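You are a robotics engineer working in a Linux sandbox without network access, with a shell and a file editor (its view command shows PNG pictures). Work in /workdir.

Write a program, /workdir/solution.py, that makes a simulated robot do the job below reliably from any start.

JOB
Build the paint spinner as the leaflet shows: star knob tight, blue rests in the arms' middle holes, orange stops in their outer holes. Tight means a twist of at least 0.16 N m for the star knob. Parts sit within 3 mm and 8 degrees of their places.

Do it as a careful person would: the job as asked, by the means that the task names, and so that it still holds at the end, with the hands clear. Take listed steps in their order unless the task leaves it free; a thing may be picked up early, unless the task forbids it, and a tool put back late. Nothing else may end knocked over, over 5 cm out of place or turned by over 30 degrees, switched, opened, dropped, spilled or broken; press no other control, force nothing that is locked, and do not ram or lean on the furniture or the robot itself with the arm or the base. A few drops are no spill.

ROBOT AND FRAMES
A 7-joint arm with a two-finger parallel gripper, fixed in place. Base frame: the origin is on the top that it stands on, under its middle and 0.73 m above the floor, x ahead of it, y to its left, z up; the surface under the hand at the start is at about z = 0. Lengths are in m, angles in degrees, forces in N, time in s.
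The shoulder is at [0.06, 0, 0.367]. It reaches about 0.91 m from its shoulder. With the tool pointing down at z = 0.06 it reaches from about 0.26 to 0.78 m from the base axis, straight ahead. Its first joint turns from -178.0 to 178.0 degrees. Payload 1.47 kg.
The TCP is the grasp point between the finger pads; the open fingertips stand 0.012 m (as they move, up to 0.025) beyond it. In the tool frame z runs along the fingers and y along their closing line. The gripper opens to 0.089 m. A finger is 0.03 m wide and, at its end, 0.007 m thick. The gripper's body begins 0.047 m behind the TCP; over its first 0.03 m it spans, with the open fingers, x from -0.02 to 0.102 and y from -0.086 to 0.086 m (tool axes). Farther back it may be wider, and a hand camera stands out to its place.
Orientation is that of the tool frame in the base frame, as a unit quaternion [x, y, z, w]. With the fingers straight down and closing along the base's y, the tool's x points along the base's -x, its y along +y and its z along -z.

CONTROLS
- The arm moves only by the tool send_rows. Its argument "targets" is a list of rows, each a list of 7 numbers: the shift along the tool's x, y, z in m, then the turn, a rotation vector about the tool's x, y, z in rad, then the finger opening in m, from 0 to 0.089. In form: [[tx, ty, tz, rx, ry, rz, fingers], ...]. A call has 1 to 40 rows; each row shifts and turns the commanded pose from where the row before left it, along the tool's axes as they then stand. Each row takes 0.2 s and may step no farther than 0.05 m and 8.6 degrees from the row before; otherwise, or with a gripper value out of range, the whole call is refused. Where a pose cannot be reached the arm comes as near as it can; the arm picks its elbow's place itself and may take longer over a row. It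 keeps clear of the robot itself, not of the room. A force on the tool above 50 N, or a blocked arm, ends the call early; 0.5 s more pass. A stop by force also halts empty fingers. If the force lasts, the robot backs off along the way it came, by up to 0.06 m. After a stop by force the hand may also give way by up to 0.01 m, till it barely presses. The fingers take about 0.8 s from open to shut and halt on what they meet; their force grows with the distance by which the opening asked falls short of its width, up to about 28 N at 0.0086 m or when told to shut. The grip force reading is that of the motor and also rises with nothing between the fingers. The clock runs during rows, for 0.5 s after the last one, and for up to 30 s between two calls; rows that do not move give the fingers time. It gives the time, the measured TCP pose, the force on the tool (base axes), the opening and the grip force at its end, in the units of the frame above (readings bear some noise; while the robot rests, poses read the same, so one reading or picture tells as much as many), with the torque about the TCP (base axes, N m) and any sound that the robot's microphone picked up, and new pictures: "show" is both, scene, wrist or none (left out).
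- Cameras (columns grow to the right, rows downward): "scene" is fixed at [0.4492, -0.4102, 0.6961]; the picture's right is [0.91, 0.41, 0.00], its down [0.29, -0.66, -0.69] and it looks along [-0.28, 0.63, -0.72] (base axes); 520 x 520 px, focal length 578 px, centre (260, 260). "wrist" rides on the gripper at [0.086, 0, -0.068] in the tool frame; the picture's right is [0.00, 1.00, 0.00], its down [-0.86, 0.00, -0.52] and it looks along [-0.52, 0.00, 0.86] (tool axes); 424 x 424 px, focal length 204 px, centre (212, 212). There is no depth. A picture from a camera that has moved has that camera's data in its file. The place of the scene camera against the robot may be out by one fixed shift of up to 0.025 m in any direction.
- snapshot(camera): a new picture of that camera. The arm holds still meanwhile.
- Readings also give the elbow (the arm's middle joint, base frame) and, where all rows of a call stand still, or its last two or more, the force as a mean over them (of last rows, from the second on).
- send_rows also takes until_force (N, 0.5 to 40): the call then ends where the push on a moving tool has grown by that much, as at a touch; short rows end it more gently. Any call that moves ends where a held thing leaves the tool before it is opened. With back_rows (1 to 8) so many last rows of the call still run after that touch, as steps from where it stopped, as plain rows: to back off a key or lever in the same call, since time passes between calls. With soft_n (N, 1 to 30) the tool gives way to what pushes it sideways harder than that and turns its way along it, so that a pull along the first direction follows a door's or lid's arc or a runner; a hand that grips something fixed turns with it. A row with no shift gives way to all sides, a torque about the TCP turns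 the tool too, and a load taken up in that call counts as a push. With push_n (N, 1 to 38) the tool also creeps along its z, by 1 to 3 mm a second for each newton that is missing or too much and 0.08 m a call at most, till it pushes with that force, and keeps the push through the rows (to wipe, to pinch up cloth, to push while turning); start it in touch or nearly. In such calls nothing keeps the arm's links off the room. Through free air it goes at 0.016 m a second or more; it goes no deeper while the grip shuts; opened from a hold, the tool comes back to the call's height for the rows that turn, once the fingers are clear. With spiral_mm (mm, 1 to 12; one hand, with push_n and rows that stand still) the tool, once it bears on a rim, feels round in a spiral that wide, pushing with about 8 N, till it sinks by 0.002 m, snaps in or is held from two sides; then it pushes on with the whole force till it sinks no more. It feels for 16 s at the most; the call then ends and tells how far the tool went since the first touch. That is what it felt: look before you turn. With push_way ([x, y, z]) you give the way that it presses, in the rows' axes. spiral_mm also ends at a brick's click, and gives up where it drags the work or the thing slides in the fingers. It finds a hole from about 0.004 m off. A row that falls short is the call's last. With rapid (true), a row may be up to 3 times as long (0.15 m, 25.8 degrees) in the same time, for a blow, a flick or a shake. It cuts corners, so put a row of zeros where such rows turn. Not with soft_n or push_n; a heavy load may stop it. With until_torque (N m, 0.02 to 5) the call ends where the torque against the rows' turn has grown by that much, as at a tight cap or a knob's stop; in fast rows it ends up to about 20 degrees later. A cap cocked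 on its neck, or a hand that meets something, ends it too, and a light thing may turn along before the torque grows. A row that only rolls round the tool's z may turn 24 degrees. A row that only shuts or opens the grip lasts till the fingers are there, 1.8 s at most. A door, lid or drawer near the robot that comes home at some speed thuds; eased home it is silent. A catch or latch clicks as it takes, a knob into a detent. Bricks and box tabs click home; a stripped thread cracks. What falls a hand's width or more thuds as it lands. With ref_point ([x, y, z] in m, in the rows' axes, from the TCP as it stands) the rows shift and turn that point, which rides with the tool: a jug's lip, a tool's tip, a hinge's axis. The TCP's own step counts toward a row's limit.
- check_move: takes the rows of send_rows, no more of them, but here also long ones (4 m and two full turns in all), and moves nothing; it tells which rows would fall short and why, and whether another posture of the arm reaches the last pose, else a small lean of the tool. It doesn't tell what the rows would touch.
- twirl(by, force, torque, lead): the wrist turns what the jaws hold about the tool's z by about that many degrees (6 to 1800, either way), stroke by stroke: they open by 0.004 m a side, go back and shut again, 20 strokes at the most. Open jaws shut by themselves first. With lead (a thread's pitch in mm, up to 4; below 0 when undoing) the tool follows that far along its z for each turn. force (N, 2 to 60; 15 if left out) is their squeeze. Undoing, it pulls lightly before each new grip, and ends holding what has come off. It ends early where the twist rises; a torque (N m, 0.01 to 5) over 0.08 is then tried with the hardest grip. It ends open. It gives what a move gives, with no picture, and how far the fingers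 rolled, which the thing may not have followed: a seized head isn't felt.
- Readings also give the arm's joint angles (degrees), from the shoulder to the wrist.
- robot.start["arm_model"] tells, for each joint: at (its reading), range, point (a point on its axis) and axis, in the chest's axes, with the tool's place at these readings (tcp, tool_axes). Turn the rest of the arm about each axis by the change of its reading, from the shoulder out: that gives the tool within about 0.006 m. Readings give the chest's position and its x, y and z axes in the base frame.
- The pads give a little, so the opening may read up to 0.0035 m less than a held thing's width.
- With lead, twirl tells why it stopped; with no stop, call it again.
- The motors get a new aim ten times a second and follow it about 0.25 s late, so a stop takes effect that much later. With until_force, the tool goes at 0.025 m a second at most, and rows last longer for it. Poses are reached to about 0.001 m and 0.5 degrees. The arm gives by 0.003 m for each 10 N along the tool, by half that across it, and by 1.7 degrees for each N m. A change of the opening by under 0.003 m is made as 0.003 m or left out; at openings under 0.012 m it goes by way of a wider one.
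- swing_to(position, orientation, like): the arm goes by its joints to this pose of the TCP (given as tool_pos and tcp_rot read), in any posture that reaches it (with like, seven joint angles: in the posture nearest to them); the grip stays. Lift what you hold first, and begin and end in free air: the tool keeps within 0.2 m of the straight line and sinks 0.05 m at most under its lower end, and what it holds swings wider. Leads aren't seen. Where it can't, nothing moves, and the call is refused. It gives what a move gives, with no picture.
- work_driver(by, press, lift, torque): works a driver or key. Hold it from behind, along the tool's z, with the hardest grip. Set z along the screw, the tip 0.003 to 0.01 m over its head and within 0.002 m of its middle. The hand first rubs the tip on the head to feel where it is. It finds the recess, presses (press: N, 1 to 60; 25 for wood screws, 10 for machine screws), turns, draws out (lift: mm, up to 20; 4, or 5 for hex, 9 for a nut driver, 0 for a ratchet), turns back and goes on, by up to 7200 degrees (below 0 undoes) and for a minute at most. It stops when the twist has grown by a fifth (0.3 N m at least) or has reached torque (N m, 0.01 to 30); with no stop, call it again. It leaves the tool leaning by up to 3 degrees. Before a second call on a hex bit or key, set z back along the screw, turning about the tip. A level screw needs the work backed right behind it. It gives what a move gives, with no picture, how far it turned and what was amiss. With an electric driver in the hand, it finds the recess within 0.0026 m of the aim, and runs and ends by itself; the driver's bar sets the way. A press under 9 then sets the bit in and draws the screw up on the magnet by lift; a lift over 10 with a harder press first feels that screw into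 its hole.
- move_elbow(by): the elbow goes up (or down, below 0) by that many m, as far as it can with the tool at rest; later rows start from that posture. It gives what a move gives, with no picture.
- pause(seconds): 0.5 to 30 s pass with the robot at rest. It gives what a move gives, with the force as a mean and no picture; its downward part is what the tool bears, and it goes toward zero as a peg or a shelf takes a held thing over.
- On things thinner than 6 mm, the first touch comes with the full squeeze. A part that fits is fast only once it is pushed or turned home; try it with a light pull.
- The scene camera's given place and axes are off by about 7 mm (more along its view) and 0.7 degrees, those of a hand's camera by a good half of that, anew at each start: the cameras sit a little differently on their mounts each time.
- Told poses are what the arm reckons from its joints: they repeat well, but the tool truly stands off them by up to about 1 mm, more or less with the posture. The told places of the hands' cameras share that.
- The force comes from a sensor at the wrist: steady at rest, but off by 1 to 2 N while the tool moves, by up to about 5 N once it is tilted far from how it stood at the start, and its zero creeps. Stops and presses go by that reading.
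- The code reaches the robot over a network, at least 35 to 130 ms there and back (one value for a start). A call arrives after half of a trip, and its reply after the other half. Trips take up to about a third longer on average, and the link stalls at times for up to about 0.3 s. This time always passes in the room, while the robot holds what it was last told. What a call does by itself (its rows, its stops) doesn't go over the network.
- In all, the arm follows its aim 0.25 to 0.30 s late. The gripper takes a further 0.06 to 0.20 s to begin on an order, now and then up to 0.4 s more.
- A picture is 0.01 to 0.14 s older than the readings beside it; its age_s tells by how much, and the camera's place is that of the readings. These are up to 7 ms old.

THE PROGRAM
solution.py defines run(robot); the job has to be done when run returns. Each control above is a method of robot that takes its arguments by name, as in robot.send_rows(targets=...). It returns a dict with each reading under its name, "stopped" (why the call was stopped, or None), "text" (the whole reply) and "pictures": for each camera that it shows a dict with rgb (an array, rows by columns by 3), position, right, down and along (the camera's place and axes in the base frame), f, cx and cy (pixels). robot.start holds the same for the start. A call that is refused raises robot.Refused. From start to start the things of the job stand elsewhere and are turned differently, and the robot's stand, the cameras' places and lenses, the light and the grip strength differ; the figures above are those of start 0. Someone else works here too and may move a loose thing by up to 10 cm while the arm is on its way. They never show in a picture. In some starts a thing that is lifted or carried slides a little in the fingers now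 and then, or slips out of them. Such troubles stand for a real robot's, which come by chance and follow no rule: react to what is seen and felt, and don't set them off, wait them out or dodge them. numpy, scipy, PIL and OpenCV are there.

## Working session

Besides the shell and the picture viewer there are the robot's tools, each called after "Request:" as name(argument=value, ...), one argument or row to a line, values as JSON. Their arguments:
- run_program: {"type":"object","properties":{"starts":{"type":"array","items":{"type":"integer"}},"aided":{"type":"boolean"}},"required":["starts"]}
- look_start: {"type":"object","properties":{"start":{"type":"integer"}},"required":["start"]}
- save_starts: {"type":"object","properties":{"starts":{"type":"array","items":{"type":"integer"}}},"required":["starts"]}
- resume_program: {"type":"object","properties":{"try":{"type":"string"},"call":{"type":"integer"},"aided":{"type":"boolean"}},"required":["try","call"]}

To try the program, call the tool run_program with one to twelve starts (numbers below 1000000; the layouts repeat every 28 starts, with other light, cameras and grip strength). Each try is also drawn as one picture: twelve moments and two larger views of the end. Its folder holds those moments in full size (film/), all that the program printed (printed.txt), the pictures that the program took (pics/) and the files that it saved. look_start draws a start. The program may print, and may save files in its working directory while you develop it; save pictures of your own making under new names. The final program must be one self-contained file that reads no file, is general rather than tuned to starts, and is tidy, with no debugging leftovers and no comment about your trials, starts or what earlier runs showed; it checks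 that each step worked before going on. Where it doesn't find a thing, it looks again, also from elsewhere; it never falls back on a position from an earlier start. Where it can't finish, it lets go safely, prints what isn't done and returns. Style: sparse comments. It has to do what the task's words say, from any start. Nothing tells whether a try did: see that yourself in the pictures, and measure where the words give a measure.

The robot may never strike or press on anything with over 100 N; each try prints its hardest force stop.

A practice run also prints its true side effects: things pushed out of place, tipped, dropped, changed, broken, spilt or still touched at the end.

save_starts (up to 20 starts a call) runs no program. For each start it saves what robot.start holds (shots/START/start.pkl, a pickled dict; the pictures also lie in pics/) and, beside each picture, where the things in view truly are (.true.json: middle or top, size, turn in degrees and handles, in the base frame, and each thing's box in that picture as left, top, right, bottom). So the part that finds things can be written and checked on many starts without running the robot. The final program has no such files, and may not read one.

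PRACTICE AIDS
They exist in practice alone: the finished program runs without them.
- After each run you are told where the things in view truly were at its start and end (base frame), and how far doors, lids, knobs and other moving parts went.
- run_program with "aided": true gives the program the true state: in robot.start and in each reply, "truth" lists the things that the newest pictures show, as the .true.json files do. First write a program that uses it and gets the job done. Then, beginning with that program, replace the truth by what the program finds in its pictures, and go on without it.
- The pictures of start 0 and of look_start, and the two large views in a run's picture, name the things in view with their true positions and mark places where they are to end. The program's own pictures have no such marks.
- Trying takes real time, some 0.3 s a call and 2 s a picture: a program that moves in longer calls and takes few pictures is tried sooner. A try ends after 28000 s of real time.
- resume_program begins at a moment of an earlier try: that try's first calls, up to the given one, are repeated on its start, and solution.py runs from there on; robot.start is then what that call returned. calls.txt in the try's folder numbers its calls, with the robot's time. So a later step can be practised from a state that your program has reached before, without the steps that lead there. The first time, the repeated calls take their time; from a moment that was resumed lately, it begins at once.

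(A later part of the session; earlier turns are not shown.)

```bash
cd /workdir; wc -l src/*.py; cat src/a_geometry.py src/b_robot.py
```

```text
  150 src/a_geometry.py
  230 src/b_robot.py
  115 src/c_shapes.py
  185 src/d_match.py
  293 src/e_find.py
  245 src/f_bench.py
  119 src/g_holds.py
  533 src/h_build.py
 1870 total
"""Builds the paint spinner: bearing, hub, two arms, star knob, four rests, four stops.

Lengths are in metres, poses are 4x4 matrices in the base frame. A part's own z is its
axis and points up once it is mounted; its origin lies in its underside.
"""
import heapq
import itertools

import cv2
import numpy as np
from scipy.spatial.transform import Rotation

X, Y, Z = np.eye(3)
rad = np.radians


class Trouble(Exception):
    """A step did not work; it may be tried again."""


# ---------------------------------------------------------------- geometry

def norm(v):
    return np.linalg.norm(v, axis=-1)


def unit(v):
    return v / np.maximum(norm(v), 1e-12)[..., None]


def heading(angle):
    return np.stack([np.cos(angle), np.sin(angle), np.zeros_like(angle)], -1)


def bearing_of(v):
    return np.arctan2(v[..., 1], v[..., 0])


def wrap(angle, period=2 * np.pi):
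    return (angle + period / 2) % period - period / 2


def grid(*axes):
    return np.array(list(itertools.product(*axes)), float).T


def pose(at=(0, 0, 0), turn=(0, 0, 0)):
    """Poses from positions and rotation vectors; leading axes broadcast."""
    at, turn = np.broadcast_arrays(np.asarray(at, float), np.asarray(turn, float))
    out = np.zeros(at.shape[:-1] + (4, 4))
    out[..., :3, :3] = Rotation.from_rotvec(turn.reshape(-1, 3).copy()).as_matrix().reshape(at.shape + (3,))
    out[..., :3, 3] = at
    out[..., 3, 3] = 1
    return out


def spin(axis, angle):
    return pose(turn=np.asarray(angle, float)[..., None] * axis)


def inverse(T):
    return np.linalg.inv(T)


def carry(T, points):
    return points @ np.swapaxes(T[..., :3, :3], -1, -2) + T[..., None, :3, 3]


def turn_of(T):
    return Rotation.from_matrix(T[..., :3, :3]).as_rotvec()


def tilt_of(T):
    return np.arccos(np.clip(T[..., 2, 2], -1, 1))


def shifted(T, by):
    out = np.array(T)
    out[..., :3, 3] += by
    return out


class Solid:
    """A box, or a cylinder about its own z, given by its middle and half sizes."""

    def __init__(self, T, half, round=False):
        self.T, self.half, self.round = T, np.array(half, float), round

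    def moved(self, T):
        return Solid(T @ self.T, self.half, self.round)

    def local(self, points):
        return (points - self.T[:3, 3]) @ self.T[:3, :3]

    def distance(self, points):
        p = self.local(points)
        if self.round:
            d = np.stack([np.hypot(p[..., 0], p[..., 1]) - self.half[0], np.abs(p[..., 2]) - self.half[2]], -1)
        else:
            d = np.abs(p) - self.half
        return norm(np.maximum(d, 0)) + np.minimum(d.max(-1), 0)

    def hides(self, points, eye, grow=0.0):
        """Whether the solid stands between each point and the eye."""
        p, half = self.local(points), self.half + grow
        d = self.local(eye) - p + 1e-12
        a, b = (-half - p) / d, (half - p) / d
        near, far = np.minimum(a, b), np.maximum(a, b)
        if self.round:
            dd = d[..., 0] ** 2 + d[..., 1] ** 2
            mid = -(p[..., 0] * d[..., 0] + p[..., 1] * d[..., 1]) / dd
            chord = mid ** 2 - (p[..., 0] ** 2 + p[..., 1] ** 2 - half[0] ** 2) / dd
            span = np.sign(chord) * np.sqrt(np.abs(chord))
            near, far = np.maximum(near[..., 2], mid - span), np.minimum(far[..., 2], mid + span)
        else:
            near, far = near.max(-1), far.min(-1)
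        return np.maximum(near, 0) < np.minimum(far, 1)


def box(low, high):
    low, high = np.array(low, float), np.array(high, float)
    return Solid(pose((low + high) / 2), (high - low) / 2)


def cylinder(radius, z0, z1, x=0.0, y=0.0):
    return Solid(pose((x, y, (z0 + z1) / 2)), (radius, radius, (z1 - z0) / 2), round=True)


def balls(start, end, radius, count):
    return np.c_[np.linspace(start, end, count), np.broadcast_to(radius, count)]


def clearance(spheres, solids, horizon=0.05):
    """Least gap of each set of spheres (sets, n, 4) to the solids, as far as the horizon."""
    gap = np.full(len(spheres), horizon)
    if spheres.size:
        middle = spheres[..., :3].mean(1)
        size = (norm(spheres[..., :3] - middle[:, None]) + spheres[..., 3]).max(1)
        for solid in solids:
            near = solid.distance(middle) - size < gap
            if near.any():
                gap[near] = np.minimum(gap[near], (solid.distance(spheres[near, :, :3]) - spheres[near, :, 3]).min(1))
    return gap


def carry_balls(T, spheres):
    points = carry(T, spheres[:, :3])
    return np.concatenate([points, np.broadcast_to(spheres[:, 3:], points.shape[:-1] + (1,))], -1)


# ---------------------------------------------------------------- the robot's own shape

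JOINT_POINTS = np.array([[0.06, 0, 0.367], [0.06, 0, 0.367], [0.06, 0, 0.66], [0.1125, 0, 0.66],
                         [0.035, 0, 1.0025], [0.035, 0, 1.0025], [-0.041, 0, 1.0995]])
JOINT_AXES = (2, 1, 2, 1, 2, 1, 2)
JOINT_LOW = rad([-170, -112, -170, 30, -170, -90, -168])
JOINT_HIGH = rad([170, 114, 170, 179.5, 170, 125, 168])
FLANGE_TO_TCP = pose((0, 0, 0.1498), Z * np.pi)
SHOULDER = JOINT_POINTS[0] * (1, 1, 0)
LINKS = {2: balls((0, 0, -0.1), (0.045, 0, 0), 0.062, 3),
         4: np.r_[balls((0, 0, -0.27), (0, 0, -0.07), 0.052, 5), [[0, 0, 0, 0.058]]],
         6: balls((0, 0, -0.11), (0, 0, 0), 0.042, 4)}
PLATE = box((-0.132, -0.13, 0.064), (0.149, 0.222, 0.101))
STAND = [PLATE, cylinder(0.135, 0, 0.07), cylinder(0.064, 0.1, 0.42, x=0.06), cylinder(0.03, 0.1, 1.2, -0.092, 0.17)]
TABLE = box((-2, -2, -1), (2, 2, 0))
CAMERA = pose((0.0865, 0, -0.0678), Y * rad(-31.1)) @ spin(Z, np.pi / 2)
OPEN = 0.088


def fingertip(opening):
    """How far the fingertips stand beyond the TCP; they swing forward as they close."""
    return np.sqrt(0.055 ** 2 - (opening / 2 - 0.009) ** 2) - 0.030


def finger_balls(opening):
    tip, parts = fingertip(opening), []
    for side in (-1, 1):
        for back, radius in ((0.0015, 0.0015), (0.0035, 0.0035), (0.011, 0.004), (0.021, 0.006), (0.033, 0.007)):
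            y, x = side * (opening / 2 + max(radius, 0.003)), 0.0155 - radius
            parts.append(balls((-x, y, tip - back), (x, y, tip - back), radius, 4 if back < 0.02 else 3))
    return np.concatenate(parts)


def hand_balls(opening):
    tip = fingertip(opening)
    parts = [balls((0, 0, -0.125), (0, 0, -0.1), (0.045, 0.036), 2),
             balls((-0.042, 0, -0.125), (-0.042, 0, -0.105), 0.02, 2),
             balls((0.05, 0, -0.125), (0.07, 0, -0.1), 0.012, 2), [[0.09, 0, -0.077, 0.025]]]
    for side in (-1, 1):
        parts += [balls((0, side * 0.029, -0.105), (0, side * 0.029, -0.072), (0.03, 0.026), 2),
                  balls((0, side * (opening / 2 + 0.012), tip - 0.046), (0, side * (opening / 2 + 0.027), tip - 0.064),
                        (0.012, 0.015), 2),
                  [[0, side * (opening / 4 + 0.042), tip - 0.085, 0.013]]]
    return np.concatenate(parts)


def hand_solids(opening):
    tip, solids = fingertip(opening), [box((-0.024, -0.056, -0.15), (0.024, 0.056, -0.047))]
    for side in (-1, 1):
        for wide, thick, ahead, behind in ((0.0155, 0.008, 0, 0.02), (0.0155, 0.014, 0.012, 0.042), (0.014, 0.04, 0.04, 0.08)):
            low, high = sorted((side * opening / 2, side * (opening / 2 + thick)))
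            solids.append(box((-wide, low, tip - behind), (wide, high, tip - ahead)))
    return solids


def link_frames(q):
    """Frames of the seven links for postures (n, 7)."""
    frames, T = [], np.eye(4)
    cos, sin = np.cos(q), np.sin(q)
    for i, axis in enumerate(JOINT_AXES):
        step = np.tile(np.eye(4), (len(q), 1, 1))
        a, b = (0, 1) if axis == 2 else (2, 0)
        step[:, a, a] = step[:, b, b] = cos[:, i]
        step[:, b, a], step[:, a, b] = sin[:, i], -sin[:, i]
        step[:, :3, 3] = JOINT_POINTS[i] - (JOINT_POINTS[i - 1] if i else 0)
        T = T @ step
        frames.append(T)
    return frames


def tool_pose(q):
    return link_frames(q)[-1] @ FLANGE_TO_TCP


def link_balls(q):
    frames = link_frames(q)
    return np.concatenate([carry_balls(frames[i], spheres) for i, spheres in LINKS.items()], 1)


def postures(goals, seed=None):
    """Elbow-up postures for tool poses (n, 4, 4), and whether each is reached."""
    if seed is None:
        swing = bearing_of(goals[:, :3, 3] - 0.25 * goals[:, :3, 2] - SHOULDER)
        q = np.tile([0, 0.2, 0, 2.3, 0, 0.7, 0], (len(goals), 1))
        q[:, 0] = swing
        q[:, 6] = wrap(swing - bearing_of(goals[:, :3, 1]) - np.pi / 2)
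    else:
        q = np.array(np.broadcast_to(seed, (len(goals), 7)))
    rounds = 30 if seed is None else 12
    for k in range(rounds):
        frames = link_frames(q)
        T = frames[-1] @ FLANGE_TO_TCP
        miss = np.c_[goals[:, :3, 3] - T[:, :3, 3], 0.3 * turn_of(goals @ np.swapaxes(T, 1, 2))]
        axes = np.stack([f[:, :3, a] for f, a in zip(frames, JOINT_AXES)], 1)
        levers = T[:, None, :3, 3] - np.stack([f[:, :3, 3] for f in frames], 1)
        Jt = np.concatenate([np.cross(axes, levers), 0.3 * axes], 2)
        J = np.swapaxes(Jt, 1, 2)
        pull = -q * (0, 0, 0.5, 0, 0.15, 0, 0) * (seed is None and k < rounds - 5)
        rest = miss[..., None] - J @ pull[..., None]
        step = pull + (Jt @ np.linalg.solve(J @ Jt + 1e-4 * np.eye(6), rest))[..., 0]
        q += step * np.minimum(1, 0.4 / (np.abs(step).max(1, keepdims=True) + 1e-9))
        if seed is None:
            q[:, 6] = wrap(q[:, 6])
        q[:, :6] = np.clip(q[:, :6], JOINT_LOW[:6], JOINT_HIGH[:6])
    return q, (norm(miss) < 5e-4) & (np.abs(q[:, 6]) < JOINT_HIGH[6])


def strain(q):
    """A cost that grows toward the joints' ends and with a twisted elbow or wrist."""
    near = np.maximum(0, 1 - np.minimum(q - JOINT_LOW, JOINT_HIGH - q) / rad([20, 20, 20, 6, 20, 20, 45]))
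    return (near ** 2).sum(-1) + 0.4 * q[..., 2] ** 2 + 0.15 * q[..., 4] ** 2 + 0.03 * q[..., 6] ** 2


def pointing_down(at, azimuth, lean=0.0):
    """Tool poses with the camera toward the azimuth; a positive lean lifts the camera's side."""
    return pose(at, np.asarray(azimuth, float)[..., None] * Z) @ spin(X, np.pi) @ spin(Y, lean)


# ---------------------------------------------------------------- moving

class Arm:
    """Moves the robot; `room` is a function that lists the solids to keep clear of."""

    def __init__(self, robot, room):
        self.robot, self.room = robot, room
        self.order = OPEN
        self.load = np.zeros((0, 4))
        self.note(robot.start)

    def note(self, reply):
        self.reply = reply
        self.T = pose(reply["tool_pos"], Rotation.from_quat(reply["tcp_rot"]).as_rotvec())
        self.q = rad(reply["joint angles"])
        self.opening = reply["width"]
        return reply

    def rows_to(self, goal, start=None, stride=0.045):
        start = self.T if start is None else start
        shift, turn = goal[:3, 3] - start[:3, 3], turn_of(inverse(start) @ goal)
        count = int(max(1, np.ceil(norm(shift) / stride), np.ceil(norm(turn) / rad(8))))
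        return [[*((start @ pose(turn=turn * i / count))[:3, :3].T @ shift / count).tolist(),
                 *(turn / count).tolist(), self.order] for i in range(count)]

    def send(self, rows, **options):
        return self.note(self.robot.send_rows(targets=rows, **options))

    def line(self, goal, stride=0.045, **options):
        """A straight move; returns why it stopped early, or None."""
        return self.send(self.rows_to(goal, stride=stride)[:40], **options)["stopped"]

    def miss(self, goal):
        return norm(goal[:3, 3] - self.T[:3, 3]) + 0.03 * norm(turn_of(inverse(self.T) @ goal))

    def can_follow(self, *goals):
        rows = [row for start, goal in zip((self.T,) + goals, goals) for row in self.rows_to(goal, start)]
        return "would fall short" not in self.robot.check_move(targets=rows[:40])["text"]

    def fingers(self, opening):
        self.order = float(np.clip(opening, 0, OPEN))
        self.send([[0, 0, 0, 0, 0, 0, self.order]])

    def gaps(self, q, opening=None, load=None, solids=None):
        """Least gap of arm, hand and load to the room, for each posture."""
        opening = self.opening if opening is None else opening
        solids = STAND + [TABLE] + (self.room() if solids is None else solids)
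        hand = np.concatenate([finger_balls(opening), hand_balls(opening), self.load if load is None else load])
        return np.minimum(clearance(carry_balls(tool_pose(q), hand), solids), clearance(link_balls(q)[:, 3:], solids))

    def free_way(self, a, b, margin):
        count = int(np.abs(b - a).max() / rad(2.5)) + 2
        gaps = self.gaps(np.linspace(a, b, count))
        ramp = np.linspace(0, 0.003 * count, count)
        return np.all(gaps >= np.minimum(margin, np.minimum(gaps[0] + ramp, gaps[-1] + ramp[::-1])) - 0.002)

    def route(self, goal, margin):
        """The shortest chain of clear joint moves from the present posture to the goal."""
        nodes = [self.q, goal]
        for q in (self.q, goal):
            T = tool_pose(q[None])[0]
            inward = unit((SHOULDER - T[:3, 3]) * (1, 1, 0))
            ways = np.array([Z * 0.05, Z * 0.12, Z * 0.22, Z * 0.12 + inward * 0.1, -T[:3, 2] * 0.08])
            above, reached = postures(shifted(np.tile(T, (len(ways), 1, 1)), ways), q)
            nodes += list(above[reached]) + [np.r_[q[0], rad([-18, 0, 125, 0, 74]), q[6]]]
        queue, done = [(0.0, [0])], set()
        while queue:
            cost, path = heapq.heappop(queue)
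            if path[-1] in done or (len(path) > 1 and not self.free_way(nodes[path[-2]], nodes[path[-1]], margin)):
                continue
            if path[-1] == 1:
                return [nodes[i] for i in path[1:]]
            done.add(path[-1])
            for i in set(range(len(nodes))) - done:
                heapq.heappush(queue, (cost + 0.5 + norm(nodes[i] - nodes[path[-1]]), path + [i]))
        return None

    def travel(self, goal):
        """Goes to a posture through free air; tells whether there was a way."""
        route = self.route(goal, 0.025) or self.route(goal, 0.012)
        legs = zip([self.q] + route, route) if route else []
        for q in [q for a, b in legs for q in np.linspace(a, b, int(abs(b - a)[0] / rad(100)) + 2)[1:]]:
            T = tool_pose(q[None])[0]
            try:
                self.note(self.robot.swing_to(position=T[:3, 3].tolist(), like=np.degrees(q).tolist(),
                                              orientation=Rotation.from_matrix(T[:3, :3]).as_quat().tolist()))
            except self.robot.Refused:
                return False
            if self.reply["stopped"] or self.miss(T) > 0.01:
                raise Trouble(f"the arm stopped on its way: {self.reply['stopped']}")
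        return bool(route)

    def go(self, goal, stride=0.03):
        """A short straight move through free air that must arrive."""
        stopped = self.line(goal, stride)
        if stopped or self.miss(goal) > 0.008:
            raise Trouble(f"the arm fell short: {stopped}")

    def settle(self, goal, within):
        for _ in range(4):
            if norm(goal[:3, 3] - self.T[:3, 3]) > within:
                self.go(goal)

    def feel(self, goal, stride, force, **options):
        """A slow straight move that ends at a touch; tells whether it touched."""
        for _ in range(int(norm(goal[:3, 3] - self.T[:3, 3]) / (36 * stride))):
            part = shifted(self.T, unit(goal[:3, 3] - self.T[:3, 3]) * 36 * stride)
            if self.line(part, stride, until_force=force, **options):
                return True
        return bool(self.line(goal, stride, until_force=force, **options))
```

```bash
cd /workdir; cat src/c_shapes.py src/d_match.py
```

```text
# ---------------------------------------------------------------- the things' shapes

def circle(sides):
    return heading(np.arange(sides) * 2 * np.pi / sides)[:, :2] / np.cos(np.pi / sides) ** 0.7


def rectangle(a, b):
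    return np.array([(a, b), (-a, b), (-a, -b), (a, -b)])


def loft(outline, profile, T=np.eye(4), spacing=0.003):
    """Edge samples of an outline that is scaled and raised by each (scale, z) of the profile.

    A sample holds its point, the stretch of edge it stands for, and the normals of the two faces there.
    """
    rings = np.array([np.c_[outline * scale, np.full(len(outline), z)] for scale, z in profile])
    beside = np.roll(rings, -1, 1)
    faces = unit(np.cross(beside[1:] - rings[:-1], rings[1:] - beside[:-1]))
    widening, rise = np.diff(profile, axis=0).T
    faces[rise == 0] = -np.sign(widening[rise == 0, None, None]) * Z
    edges = np.concatenate([np.stack([rings[1:-1], beside[1:-1], faces[:-1], faces[1:]], 2),
                            np.stack([rings[:-1], rings[1:], np.roll(faces, 1, 1), faces], 2)])
    samples = []
    for start, end, one, other in edges.reshape(-1, 4, 3):
        count = max(1, round(norm(end - start) / spacing))
        if one @ other < 0.9999:
            samples += [(start + (end - start) * (i + 0.5) / count, (end - start) / count, one, other)
                        for i in range(count)]
    samples = np.array(samples) @ T[:3, :3].T
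    samples[:, 0] += T[:3, 3]
    return samples


def prism(outline, z0, z1, **options):
    return loft(outline, [(0, z0), (1, z0), (1, z1), (0, z1)], **options)


def mouth(radius, z, way, x=0.0):
    """The rim of a hole that opens upward (way 1) or downward (way -1)."""
    rim = loft(circle(16), [(radius * 1.1, z), (radius, z), (radius, z - way * 1e-5)][::way], pose((x, 0, 0)))
    return rim[norm(rim[:, 1]) > 1e-4]


class Shape:
    """A kind of thing: its colour, its edges for the pictures, and its solids for hiding and collisions."""

    def __init__(self, name, colour, solids, *edges, turns=0):
        self.name, self.colour, self.solids, self.turns = name, colour, solids, turns
        self.points, self.stretch, self.one, self.other = np.concatenate(edges).transpose(1, 0, 2)
        self.sharp = (self.one * self.other).sum(1) < np.cos(rad(28))
        self.height = self.points[:, 2].max()
        self.radius = norm(self.points[:, :2]).max()
        self.middle = Z * self.height / 2
        self.balls = np.array([[*solid.T[:3, 3], np.hypot(solid.half[0], solid.half[2])] for solid in solids[:2]])


def make_hub():
    post = np.r_[[(0.0143, 0.0143)], 0.0275 * heading(rad(np.linspace(31.3, 58.7, 4)))[:, :2]]
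    quarters = [spin(Z, k * np.pi / 2) for k in range(4)]
    body = prism(circle(48) * 0.0275, 0, 0.022)
    body = body[(body[:, 0, 2] < 0.0219) | (np.abs(body[:, 0, :2]).min(1) < 0.0143)]
    posts = np.concatenate([prism(post, 0.022, 0.031, T=T) for T in quarters])
    posts = posts[(posts[:, 0, 2] > 0.0221) | (norm(posts[:, 0, :2]) < 0.027)]
    solids = [cylinder(0.0275, 0, 0.022)] + [box((0.0143, 0.0143, 0.021), (0.0205, 0.0205, 0.031)).moved(T) for T in quarters]
    return Shape("hub", "metal", solids, body, posts, mouth(0.0063, 0.022, 1), mouth(0.0063, 0, -1), turns=4)


def make_arm():
    """With its notch up."""
    side = np.array([(0.125, 0), (0.125, 0.014), (0.0145, 0.014), (0.0145, 0.007)])
    side = np.r_[side, side[::-1] * (-1, 1)]
    body = prism(side, -0.014, 0.014, T=spin(X, np.pi / 2), spacing=0.005)
    holes = [mouth(0.0041, z, way, sign * x) for x in HOLES for sign in (1, -1) for z, way in ((0.014, 1), (0, -1))]
    solids = [box((-0.125, -0.014, 0), (0.125, 0.014, 0.007)), box((0.0145, -0.014, 0), (0.125, 0.014, 0.014)),
              box((-0.125, -0.014, 0), (-0.0145, 0.014, 0.014))]
    return Shape("arm", "wood", solids, body, mouth(0.0063, 0.007, 1), mouth(0.0063, 0, -1), *holes, turns=2)


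def make_knob():
    angle = np.arange(48) * np.pi / 24
    star = heading(angle)[:, :2] * (0.0155 + 0.0034 * ((1 + np.cos(6 * angle)) / 2) ** 1.3)[:, None]
    return Shape("star knob", "dark", [cylinder(0.0105, 0, 0.012), cylinder(0.0163, 0.0125, 0.0243)],
                 loft(circle(24), [(0, 0), (0.0105, 0), (0.0105, 0.0115), (0.012, 0.0115)]), mouth(0.004, 0, -1),
                 loft(star, [(0.8, 0.0115), (1, 0.0133), (1, 0.0217), (0.85, 0.0243), (0, 0.0243)]), turns=6)


def make_peg(name, colour, solids, top):
    profile = [(0, 0), (0.003, 0), (0.004, 0.001), (0.004, PIN), (top[0][0], PIN), *top, (0, top[-1][1])]
    return Shape(name, colour, [cylinder(0.004, 0, PIN + 0.001), *solids], loft(circle(24), profile))


HOLES, PIN = (0.05, 0.08, 0.11), 0.012
FOOT = Shape("foot", "dark", [cylinder(0.08, 0, 0.01), cylinder(0.0195, 0, 0.026), cylinder(0.006, 0, 0.073),
                              cylinder(0.004, 0, 0.086)],
             loft(circle(64), [(0, 0), (0.08, 0), (0.08, 0.01), (0, 0.01)]),
             loft(circle(24), [(0.03, 0.01), (0.0215, 0.01), (0.019, 0.026), (0.006, 0.026), (0.006, 0.072),
                               (0.004, 0.074), (0.004, 0.085), (0.003, 0.086), (0, 0.086)]))
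BEARING = Shape("bearing", "metal", [cylinder(0.017, 0, 0.01)],
                prism(circle(36) * 0.017, 0, 0.01), mouth(0.0062, 0.01, 1), mouth(0.0062, 0, -1))
HUB, ARM, KNOB = make_hub(), make_arm(), make_knob()
ARM.balls = balls((-0.112, 0, 0.007), (0.112, 0, 0.007), 0.016, 13)
REST = make_peg("blue rest", "blue", [cylinder(0.011, PIN, 0.0253), cylinder(0.007, PIN, 0.029), cylinder(0.003, PIN, 0.034)],
                [(0.011, 0.0253), (0.003, 0.034)])
STOP = make_peg("orange stop", "orange", [cylinder(0.008, PIN, 0.048)], [(0.0079, 0.047), (0.0068, 0.048)])
PARTS_BOARD = Shape("parts board", "green", [box((-0.14, -0.095, 0), (0.14, 0.095, 0.008))],
                    prism(rectangle(0.14, 0.095), 0, 0.008, spacing=0.008), turns=2)
PEG_BOARD = Shape("peg board", "board", [box((-0.103, -0.055, 0), (0.103, 0.055, 0.008)),
                                         box((-0.088, -0.04, 0), (0.088, 0.04, 0.022))],
                  prism(rectangle(0.103, 0.055), 0, 0.008, spacing=0.008),
                  prism(rectangle(0.088, 0.04), 0.008, 0.022, spacing=0.008), turns=2)
GROUNDED = (FOOT, PARTS_BOARD, PEG_BOARD)
STUD_TOP = 0.086
SEAT = {BEARING: 0.026, HUB: 0.036, ARM: 0.058, KNOB: 0.073, REST: 0.06, STOP: 0.06}  # the underside's height, mounted


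# ---------------------------------------------------------------- matching shapes to pictures

def ramp(value, low, high):
    return np.clip((value - low) / (high - low), 0, 1)


# hue from and to, saturation at which a colour begins and is full, brightness under which it fades
HUES = {"orange": (10, 21, 0.36, 0.56, 12), "wood": (24, 42, 0.13, 0.24, 45), "green": (95, 175, 0.08, 0.18, 8),
        "blue": (200, 226, 0.36, 0.68, 3), "red": (-12, 5, 0.3, 0.45, 15), "yellow": (42, 58, 0.42, 0.55, 15),
        "bluish": (195, 240, 0.1, 0.38, 5)}


def likeness(colour, rgb):
    """How well each pixel suits a colour, from 0 to 1."""
    if colour == "board":
        return np.maximum(likeness("green", rgb), likeness("wood", rgb))
    hsv = cv2.cvtColor(rgb.reshape(1, -1, 3), cv2.COLOR_RGB2HSV).reshape(rgb.shape) if rgb.size else rgb
    hue, chroma, value = hsv[..., 0], hsv[..., 1] * hsv[..., 2], hsv[..., 2]
    if colour in HUES:
        low, high, pale, full, dim = HUES[colour]
        beyond = np.abs(wrap(hue - (low + high) / 2, 360)) - (high - low) / 2
        like = ramp(beyond, 2 + (high - low) / 5, 0) * ramp(chroma / (value + dim), pale, full)
        return like * (1 - likeness("yellow", rgb)) if colour == "wood" else like
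    if colour == "dark":
        return ramp(np.log(value + chroma + 5), np.log(250), np.log(15))
    return ramp(chroma / (value + 40), 0.27, 0.12) * (1 - likeness("green", rgb))


def grey_balance(pictures):
    """Channel gains that make the pictures' light, pale areas grey."""
    rgb = np.concatenate([picture["rgb"][::4, ::4].reshape(-1, 3) for picture in pictures]).astype(float)
    rgb, gains = rgb[(rgb.mean(1) > 95) & (rgb.max(1) < 245)], np.ones(3)
    for share in (0.6, 0.7, 0.8, 0.87):
        pale = rgb[(rgb * gains).min(1) > share * (rgb * gains).max(1)]
        if len(pale) > 100:
            gains = np.median(pale.mean(1, keepdims=True) / pale, 0)
    return gains


class Sight:
    """What the wrist camera can see from a tool pose. `mount` is its pose on the tool, shared by all sights."""

    def __init__(self, picture, tool, opening, mount):
        self.tool, self.mount = tool, mount
        self.hand = [solid.moved(tool) for solid in hand_solids(opening)]
        self.f, self.centre = picture["f"], np.array([picture["cx"], picture["cy"]]) - 0.5

    @property
    def camera(self):
        return self.tool @ self.mount

    def pixels(self, points):
        """Where points appear, and whether that is within the picture."""
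        local = (points - self.camera[:3, 3]) @ self.camera[:3, :3]
        uv = self.f * local[..., :2] / np.maximum(local[..., 2:], 1e-3)
        return uv + self.centre, np.all(np.abs(uv) < self.centre - 4, -1) & (local[..., 2] > 0.02)

    def sees(self, points, blockers):
        free, eye = self.pixels(points)[1], self.camera[:3, 3]
        if free.any():
            flat = points[free]
            middle = flat.mean(0)
            sight, spread = np.linspace(eye, middle, 30), norm(flat - middle).max() + 0.015
            for solid in self.hand + blockers:
                if solid.distance(sight).min() < spread:
                    free[free] = ~solid.hides(points[free], eye, 0.0003 if solid in self.hand else -0.0012)
        return free


class View(Sight):
    def __init__(self, picture, tool, opening, mount, balance):
        super().__init__(picture, tool, opening, mount)
        rgb = np.float32(picture["rgb"] * balance)
        self.fine, self.coarse = cv2.GaussianBlur(rgb, (0, 0), 0.6), cv2.GaussianBlur(rgb, (0, 0), 1.2)

    def colours(self, uv, coarse=False):
        flat = np.float32(uv).reshape(-1, 2)
        padded = np.resize(flat, (len(flat) // 512 + 1, 512, 2))
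        found = cv2.remap(self.coarse if coarse else self.fine, padded, None, cv2.INTER_LINEAR,
                          borderMode=cv2.BORDER_REPLICATE)
        return found.reshape(-1, 3)[:len(flat)].reshape(uv.shape[:-1] + (3,))


def contrast(change):
    grey = change.mean(-1, keepdims=True)
    return grey[..., 0] ** 2 + 1.5 * ((change - grey) ** 2).sum(-1)


class Match:
    """The picture's edges beside a shape's edges, for several poses of the shape at once."""

    def __init__(self, shape, poses, view, blockers, reach):
        camera = view.camera
        eyes = np.einsum("hji,hj->hi", poses[:, :3, :3], camera[:3, 3] - poses[:, :3, 3])
        front = [eyes @ normal.T > (normal * shape.points).sum(1) for normal in (shape.one, shape.other)]
        h, i = np.nonzero((front[0] != front[1]) | (front[0] & shape.sharp))
        for solid in shape.solids:
            free = ~solid.hides(shape.points[i], eyes[h], -0.0004)
            h, i = h[free], i[free]
        points = np.einsum("nij,nj->ni", poses[h, :3, :3], shape.points[i]) + poses[h, :3, 3]
        free = view.sees(points, blockers)
        h, i, points = h[free], i[free], points[free]
        outline = front[0][h, i] != front[1][h, i]

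        ray = (points - camera[:3, 3]) @ camera[:3, :3]
        turn = camera[:3, :3].T @ poses[h, :3, :3]
        stretch, outward = (np.einsum("nij,nj->ni", turn, v) for v in (shape.stretch[i], shape.one[i] + shape.other[i]))
        across = np.cross(ray, stretch)
        length = norm(across[:, :2]) + 1e-12
        across *= (np.where((across * outward).sum(1) < 0, -1, 1) / length)[:, None]
        self.pose, self.points, self.uv = h, points, view.pixels(points)[0]
        self.slope = view.f / ray[:, 2:] * across @ camera[:3, :3].T
        self.weight = np.minimum(view.f * length / ray[:, 2] ** 2, 6) * np.where(outline, 1, 0.5)
        self.offset, self.support = self.scan(shape.colour, view, across[:, :2], outline, reach)

    def scan(self, colour, view, normal, outline, reach):
        step = 1 if reach <= 4 else reach / 4
        steps = np.arange(-np.ceil(reach / step) - 2, np.ceil(reach / step) + 3) * step
        line = self.uv[:, None] + steps[:, None] * normal[:, None]
        aside = 0.8 * step * normal[:, None, ::-1] * (1, -1)
        left, right = view.colours(line + aside, step > 1.4), view.colours(line - aside, step > 1.4)
        rgb = (left + right) / 2
        change = contrast(rgb[:, 2:] - rgb[:, :-2]) - contrast(left - right)[:, 1:-1]
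        edge = np.sqrt(np.maximum(change, 0))
        before, here, after = edge[:, :-2], edge[:, 1:-1], edge[:, 2:]
        offset = steps[2:-2] + step * np.clip((after - before) / (4 * here - 2 * before - 2 * after + 1e-9), -0.5, 0.5)
        faint = 0.1 * (rgb[:, 2:-2].mean(-1) + 40)
        support = here ** 2 / (here ** 2 + faint ** 2) * (here >= np.maximum(before, after))
        like = likeness(colour, rgb)
        if colour == "dark":
            like = ramp(like - like.min(1, keepdims=True), 0.03, 0.15)
        inside, outside = (likeness("bluish", rgb) if colour == "blue" else like)[:, :-4], like[:, 4:]  # blur pales blue
        support *= np.where(outline[:, None], (0.2 + 0.8 * inside) * (1 - 0.6 * outside * (colour != "metal")),
                            0.3 + 0.7 * np.maximum(inside, outside))
        best = np.argmax(support * np.exp(-(offset / reach) ** 2 * 1.5), 1)[:, None]
        return np.take_along_axis(offset, best, 1)[:, 0], np.take_along_axis(support, best, 1)[:, 0]

    def trust(self, scale):
        return self.weight * self.support / (1 + (self.offset / scale) ** 2) ** 2

    def totals(self, count):
        """For each pose, the length of edge that the picture bears out and the length that should show."""
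        borne = self.weight * self.support * np.exp(-(self.offset / 1.2) ** 2)
        return np.array([np.bincount(self.pose, values, count) for values in (borne, self.weight)])


def stiffness(shift, turn, frame=np.eye(4)):
    """How firmly a pose is believed, from its spreads along and about the frame's axes."""
    axes = np.kron(np.eye(2), frame[:3, :3])
    return axes @ np.diag(np.r_[np.ones(3) * shift, np.ones(3) * turn] ** -2.0) @ axes.T


def nudged(shape, poses, steps):
    middle = carry(poses, shape.middle[None])[..., 0, :]
    return pose(middle + steps[..., :3], steps[..., 3:]) @ shifted(poses, -middle)


def refine(shape, starts, views, blockers, belief, reaches, poses=None):
    """Draws the poses onto the pictures' edges, searching by each reach in turn (pixels)."""
    poses, count = starts if poses is None else poses, len(starts)
    for reach in reaches:
        middle = carry(poses, shape.middle[None])[:, 0]
        drift = np.c_[middle - carry(starts, shape.middle[None])[:, 0], turn_of(poses @ np.swapaxes(starts, 1, 2))]
        A, b = np.tile(belief, (count, 1, 1)), -drift @ belief
        for view in views:
            match = Match(shape, poses, view, blockers, reach)
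            J = np.c_[match.slope, np.cross(match.points - middle[match.pose], match.slope)]
            weighted = J * (match.trust(0.6 * reach) / reach ** 2)[:, None]
            np.add.at(A, match.pose, weighted[:, :, None] * J[:, None])
            np.add.at(b, match.pose, weighted * match.offset[:, None])
        poses = nudged(shape, poses, 1.2 * np.linalg.solve(A, b[..., None])[..., 0])
    return poses


def judge(shape, poses, views, blockers):
    """For each pose, the share of its edges that the views bear out, and a merit for choosing among poses."""
    borne, due = sum(Match(shape, poses, view, blockers, 2).totals(len(poses)) for view in views)
    sunk = np.maximum(0, -0.003 - (poses[:, 2, :3] @ shape.points.T).min(1) - poses[:, 2, 3])
    return borne / (due + 15), borne - (0.4 + 20 * sunk) * due


def agreement(shape, T, views, blockers):
    return judge(shape, T[None], views, blockers)[0][0]
```

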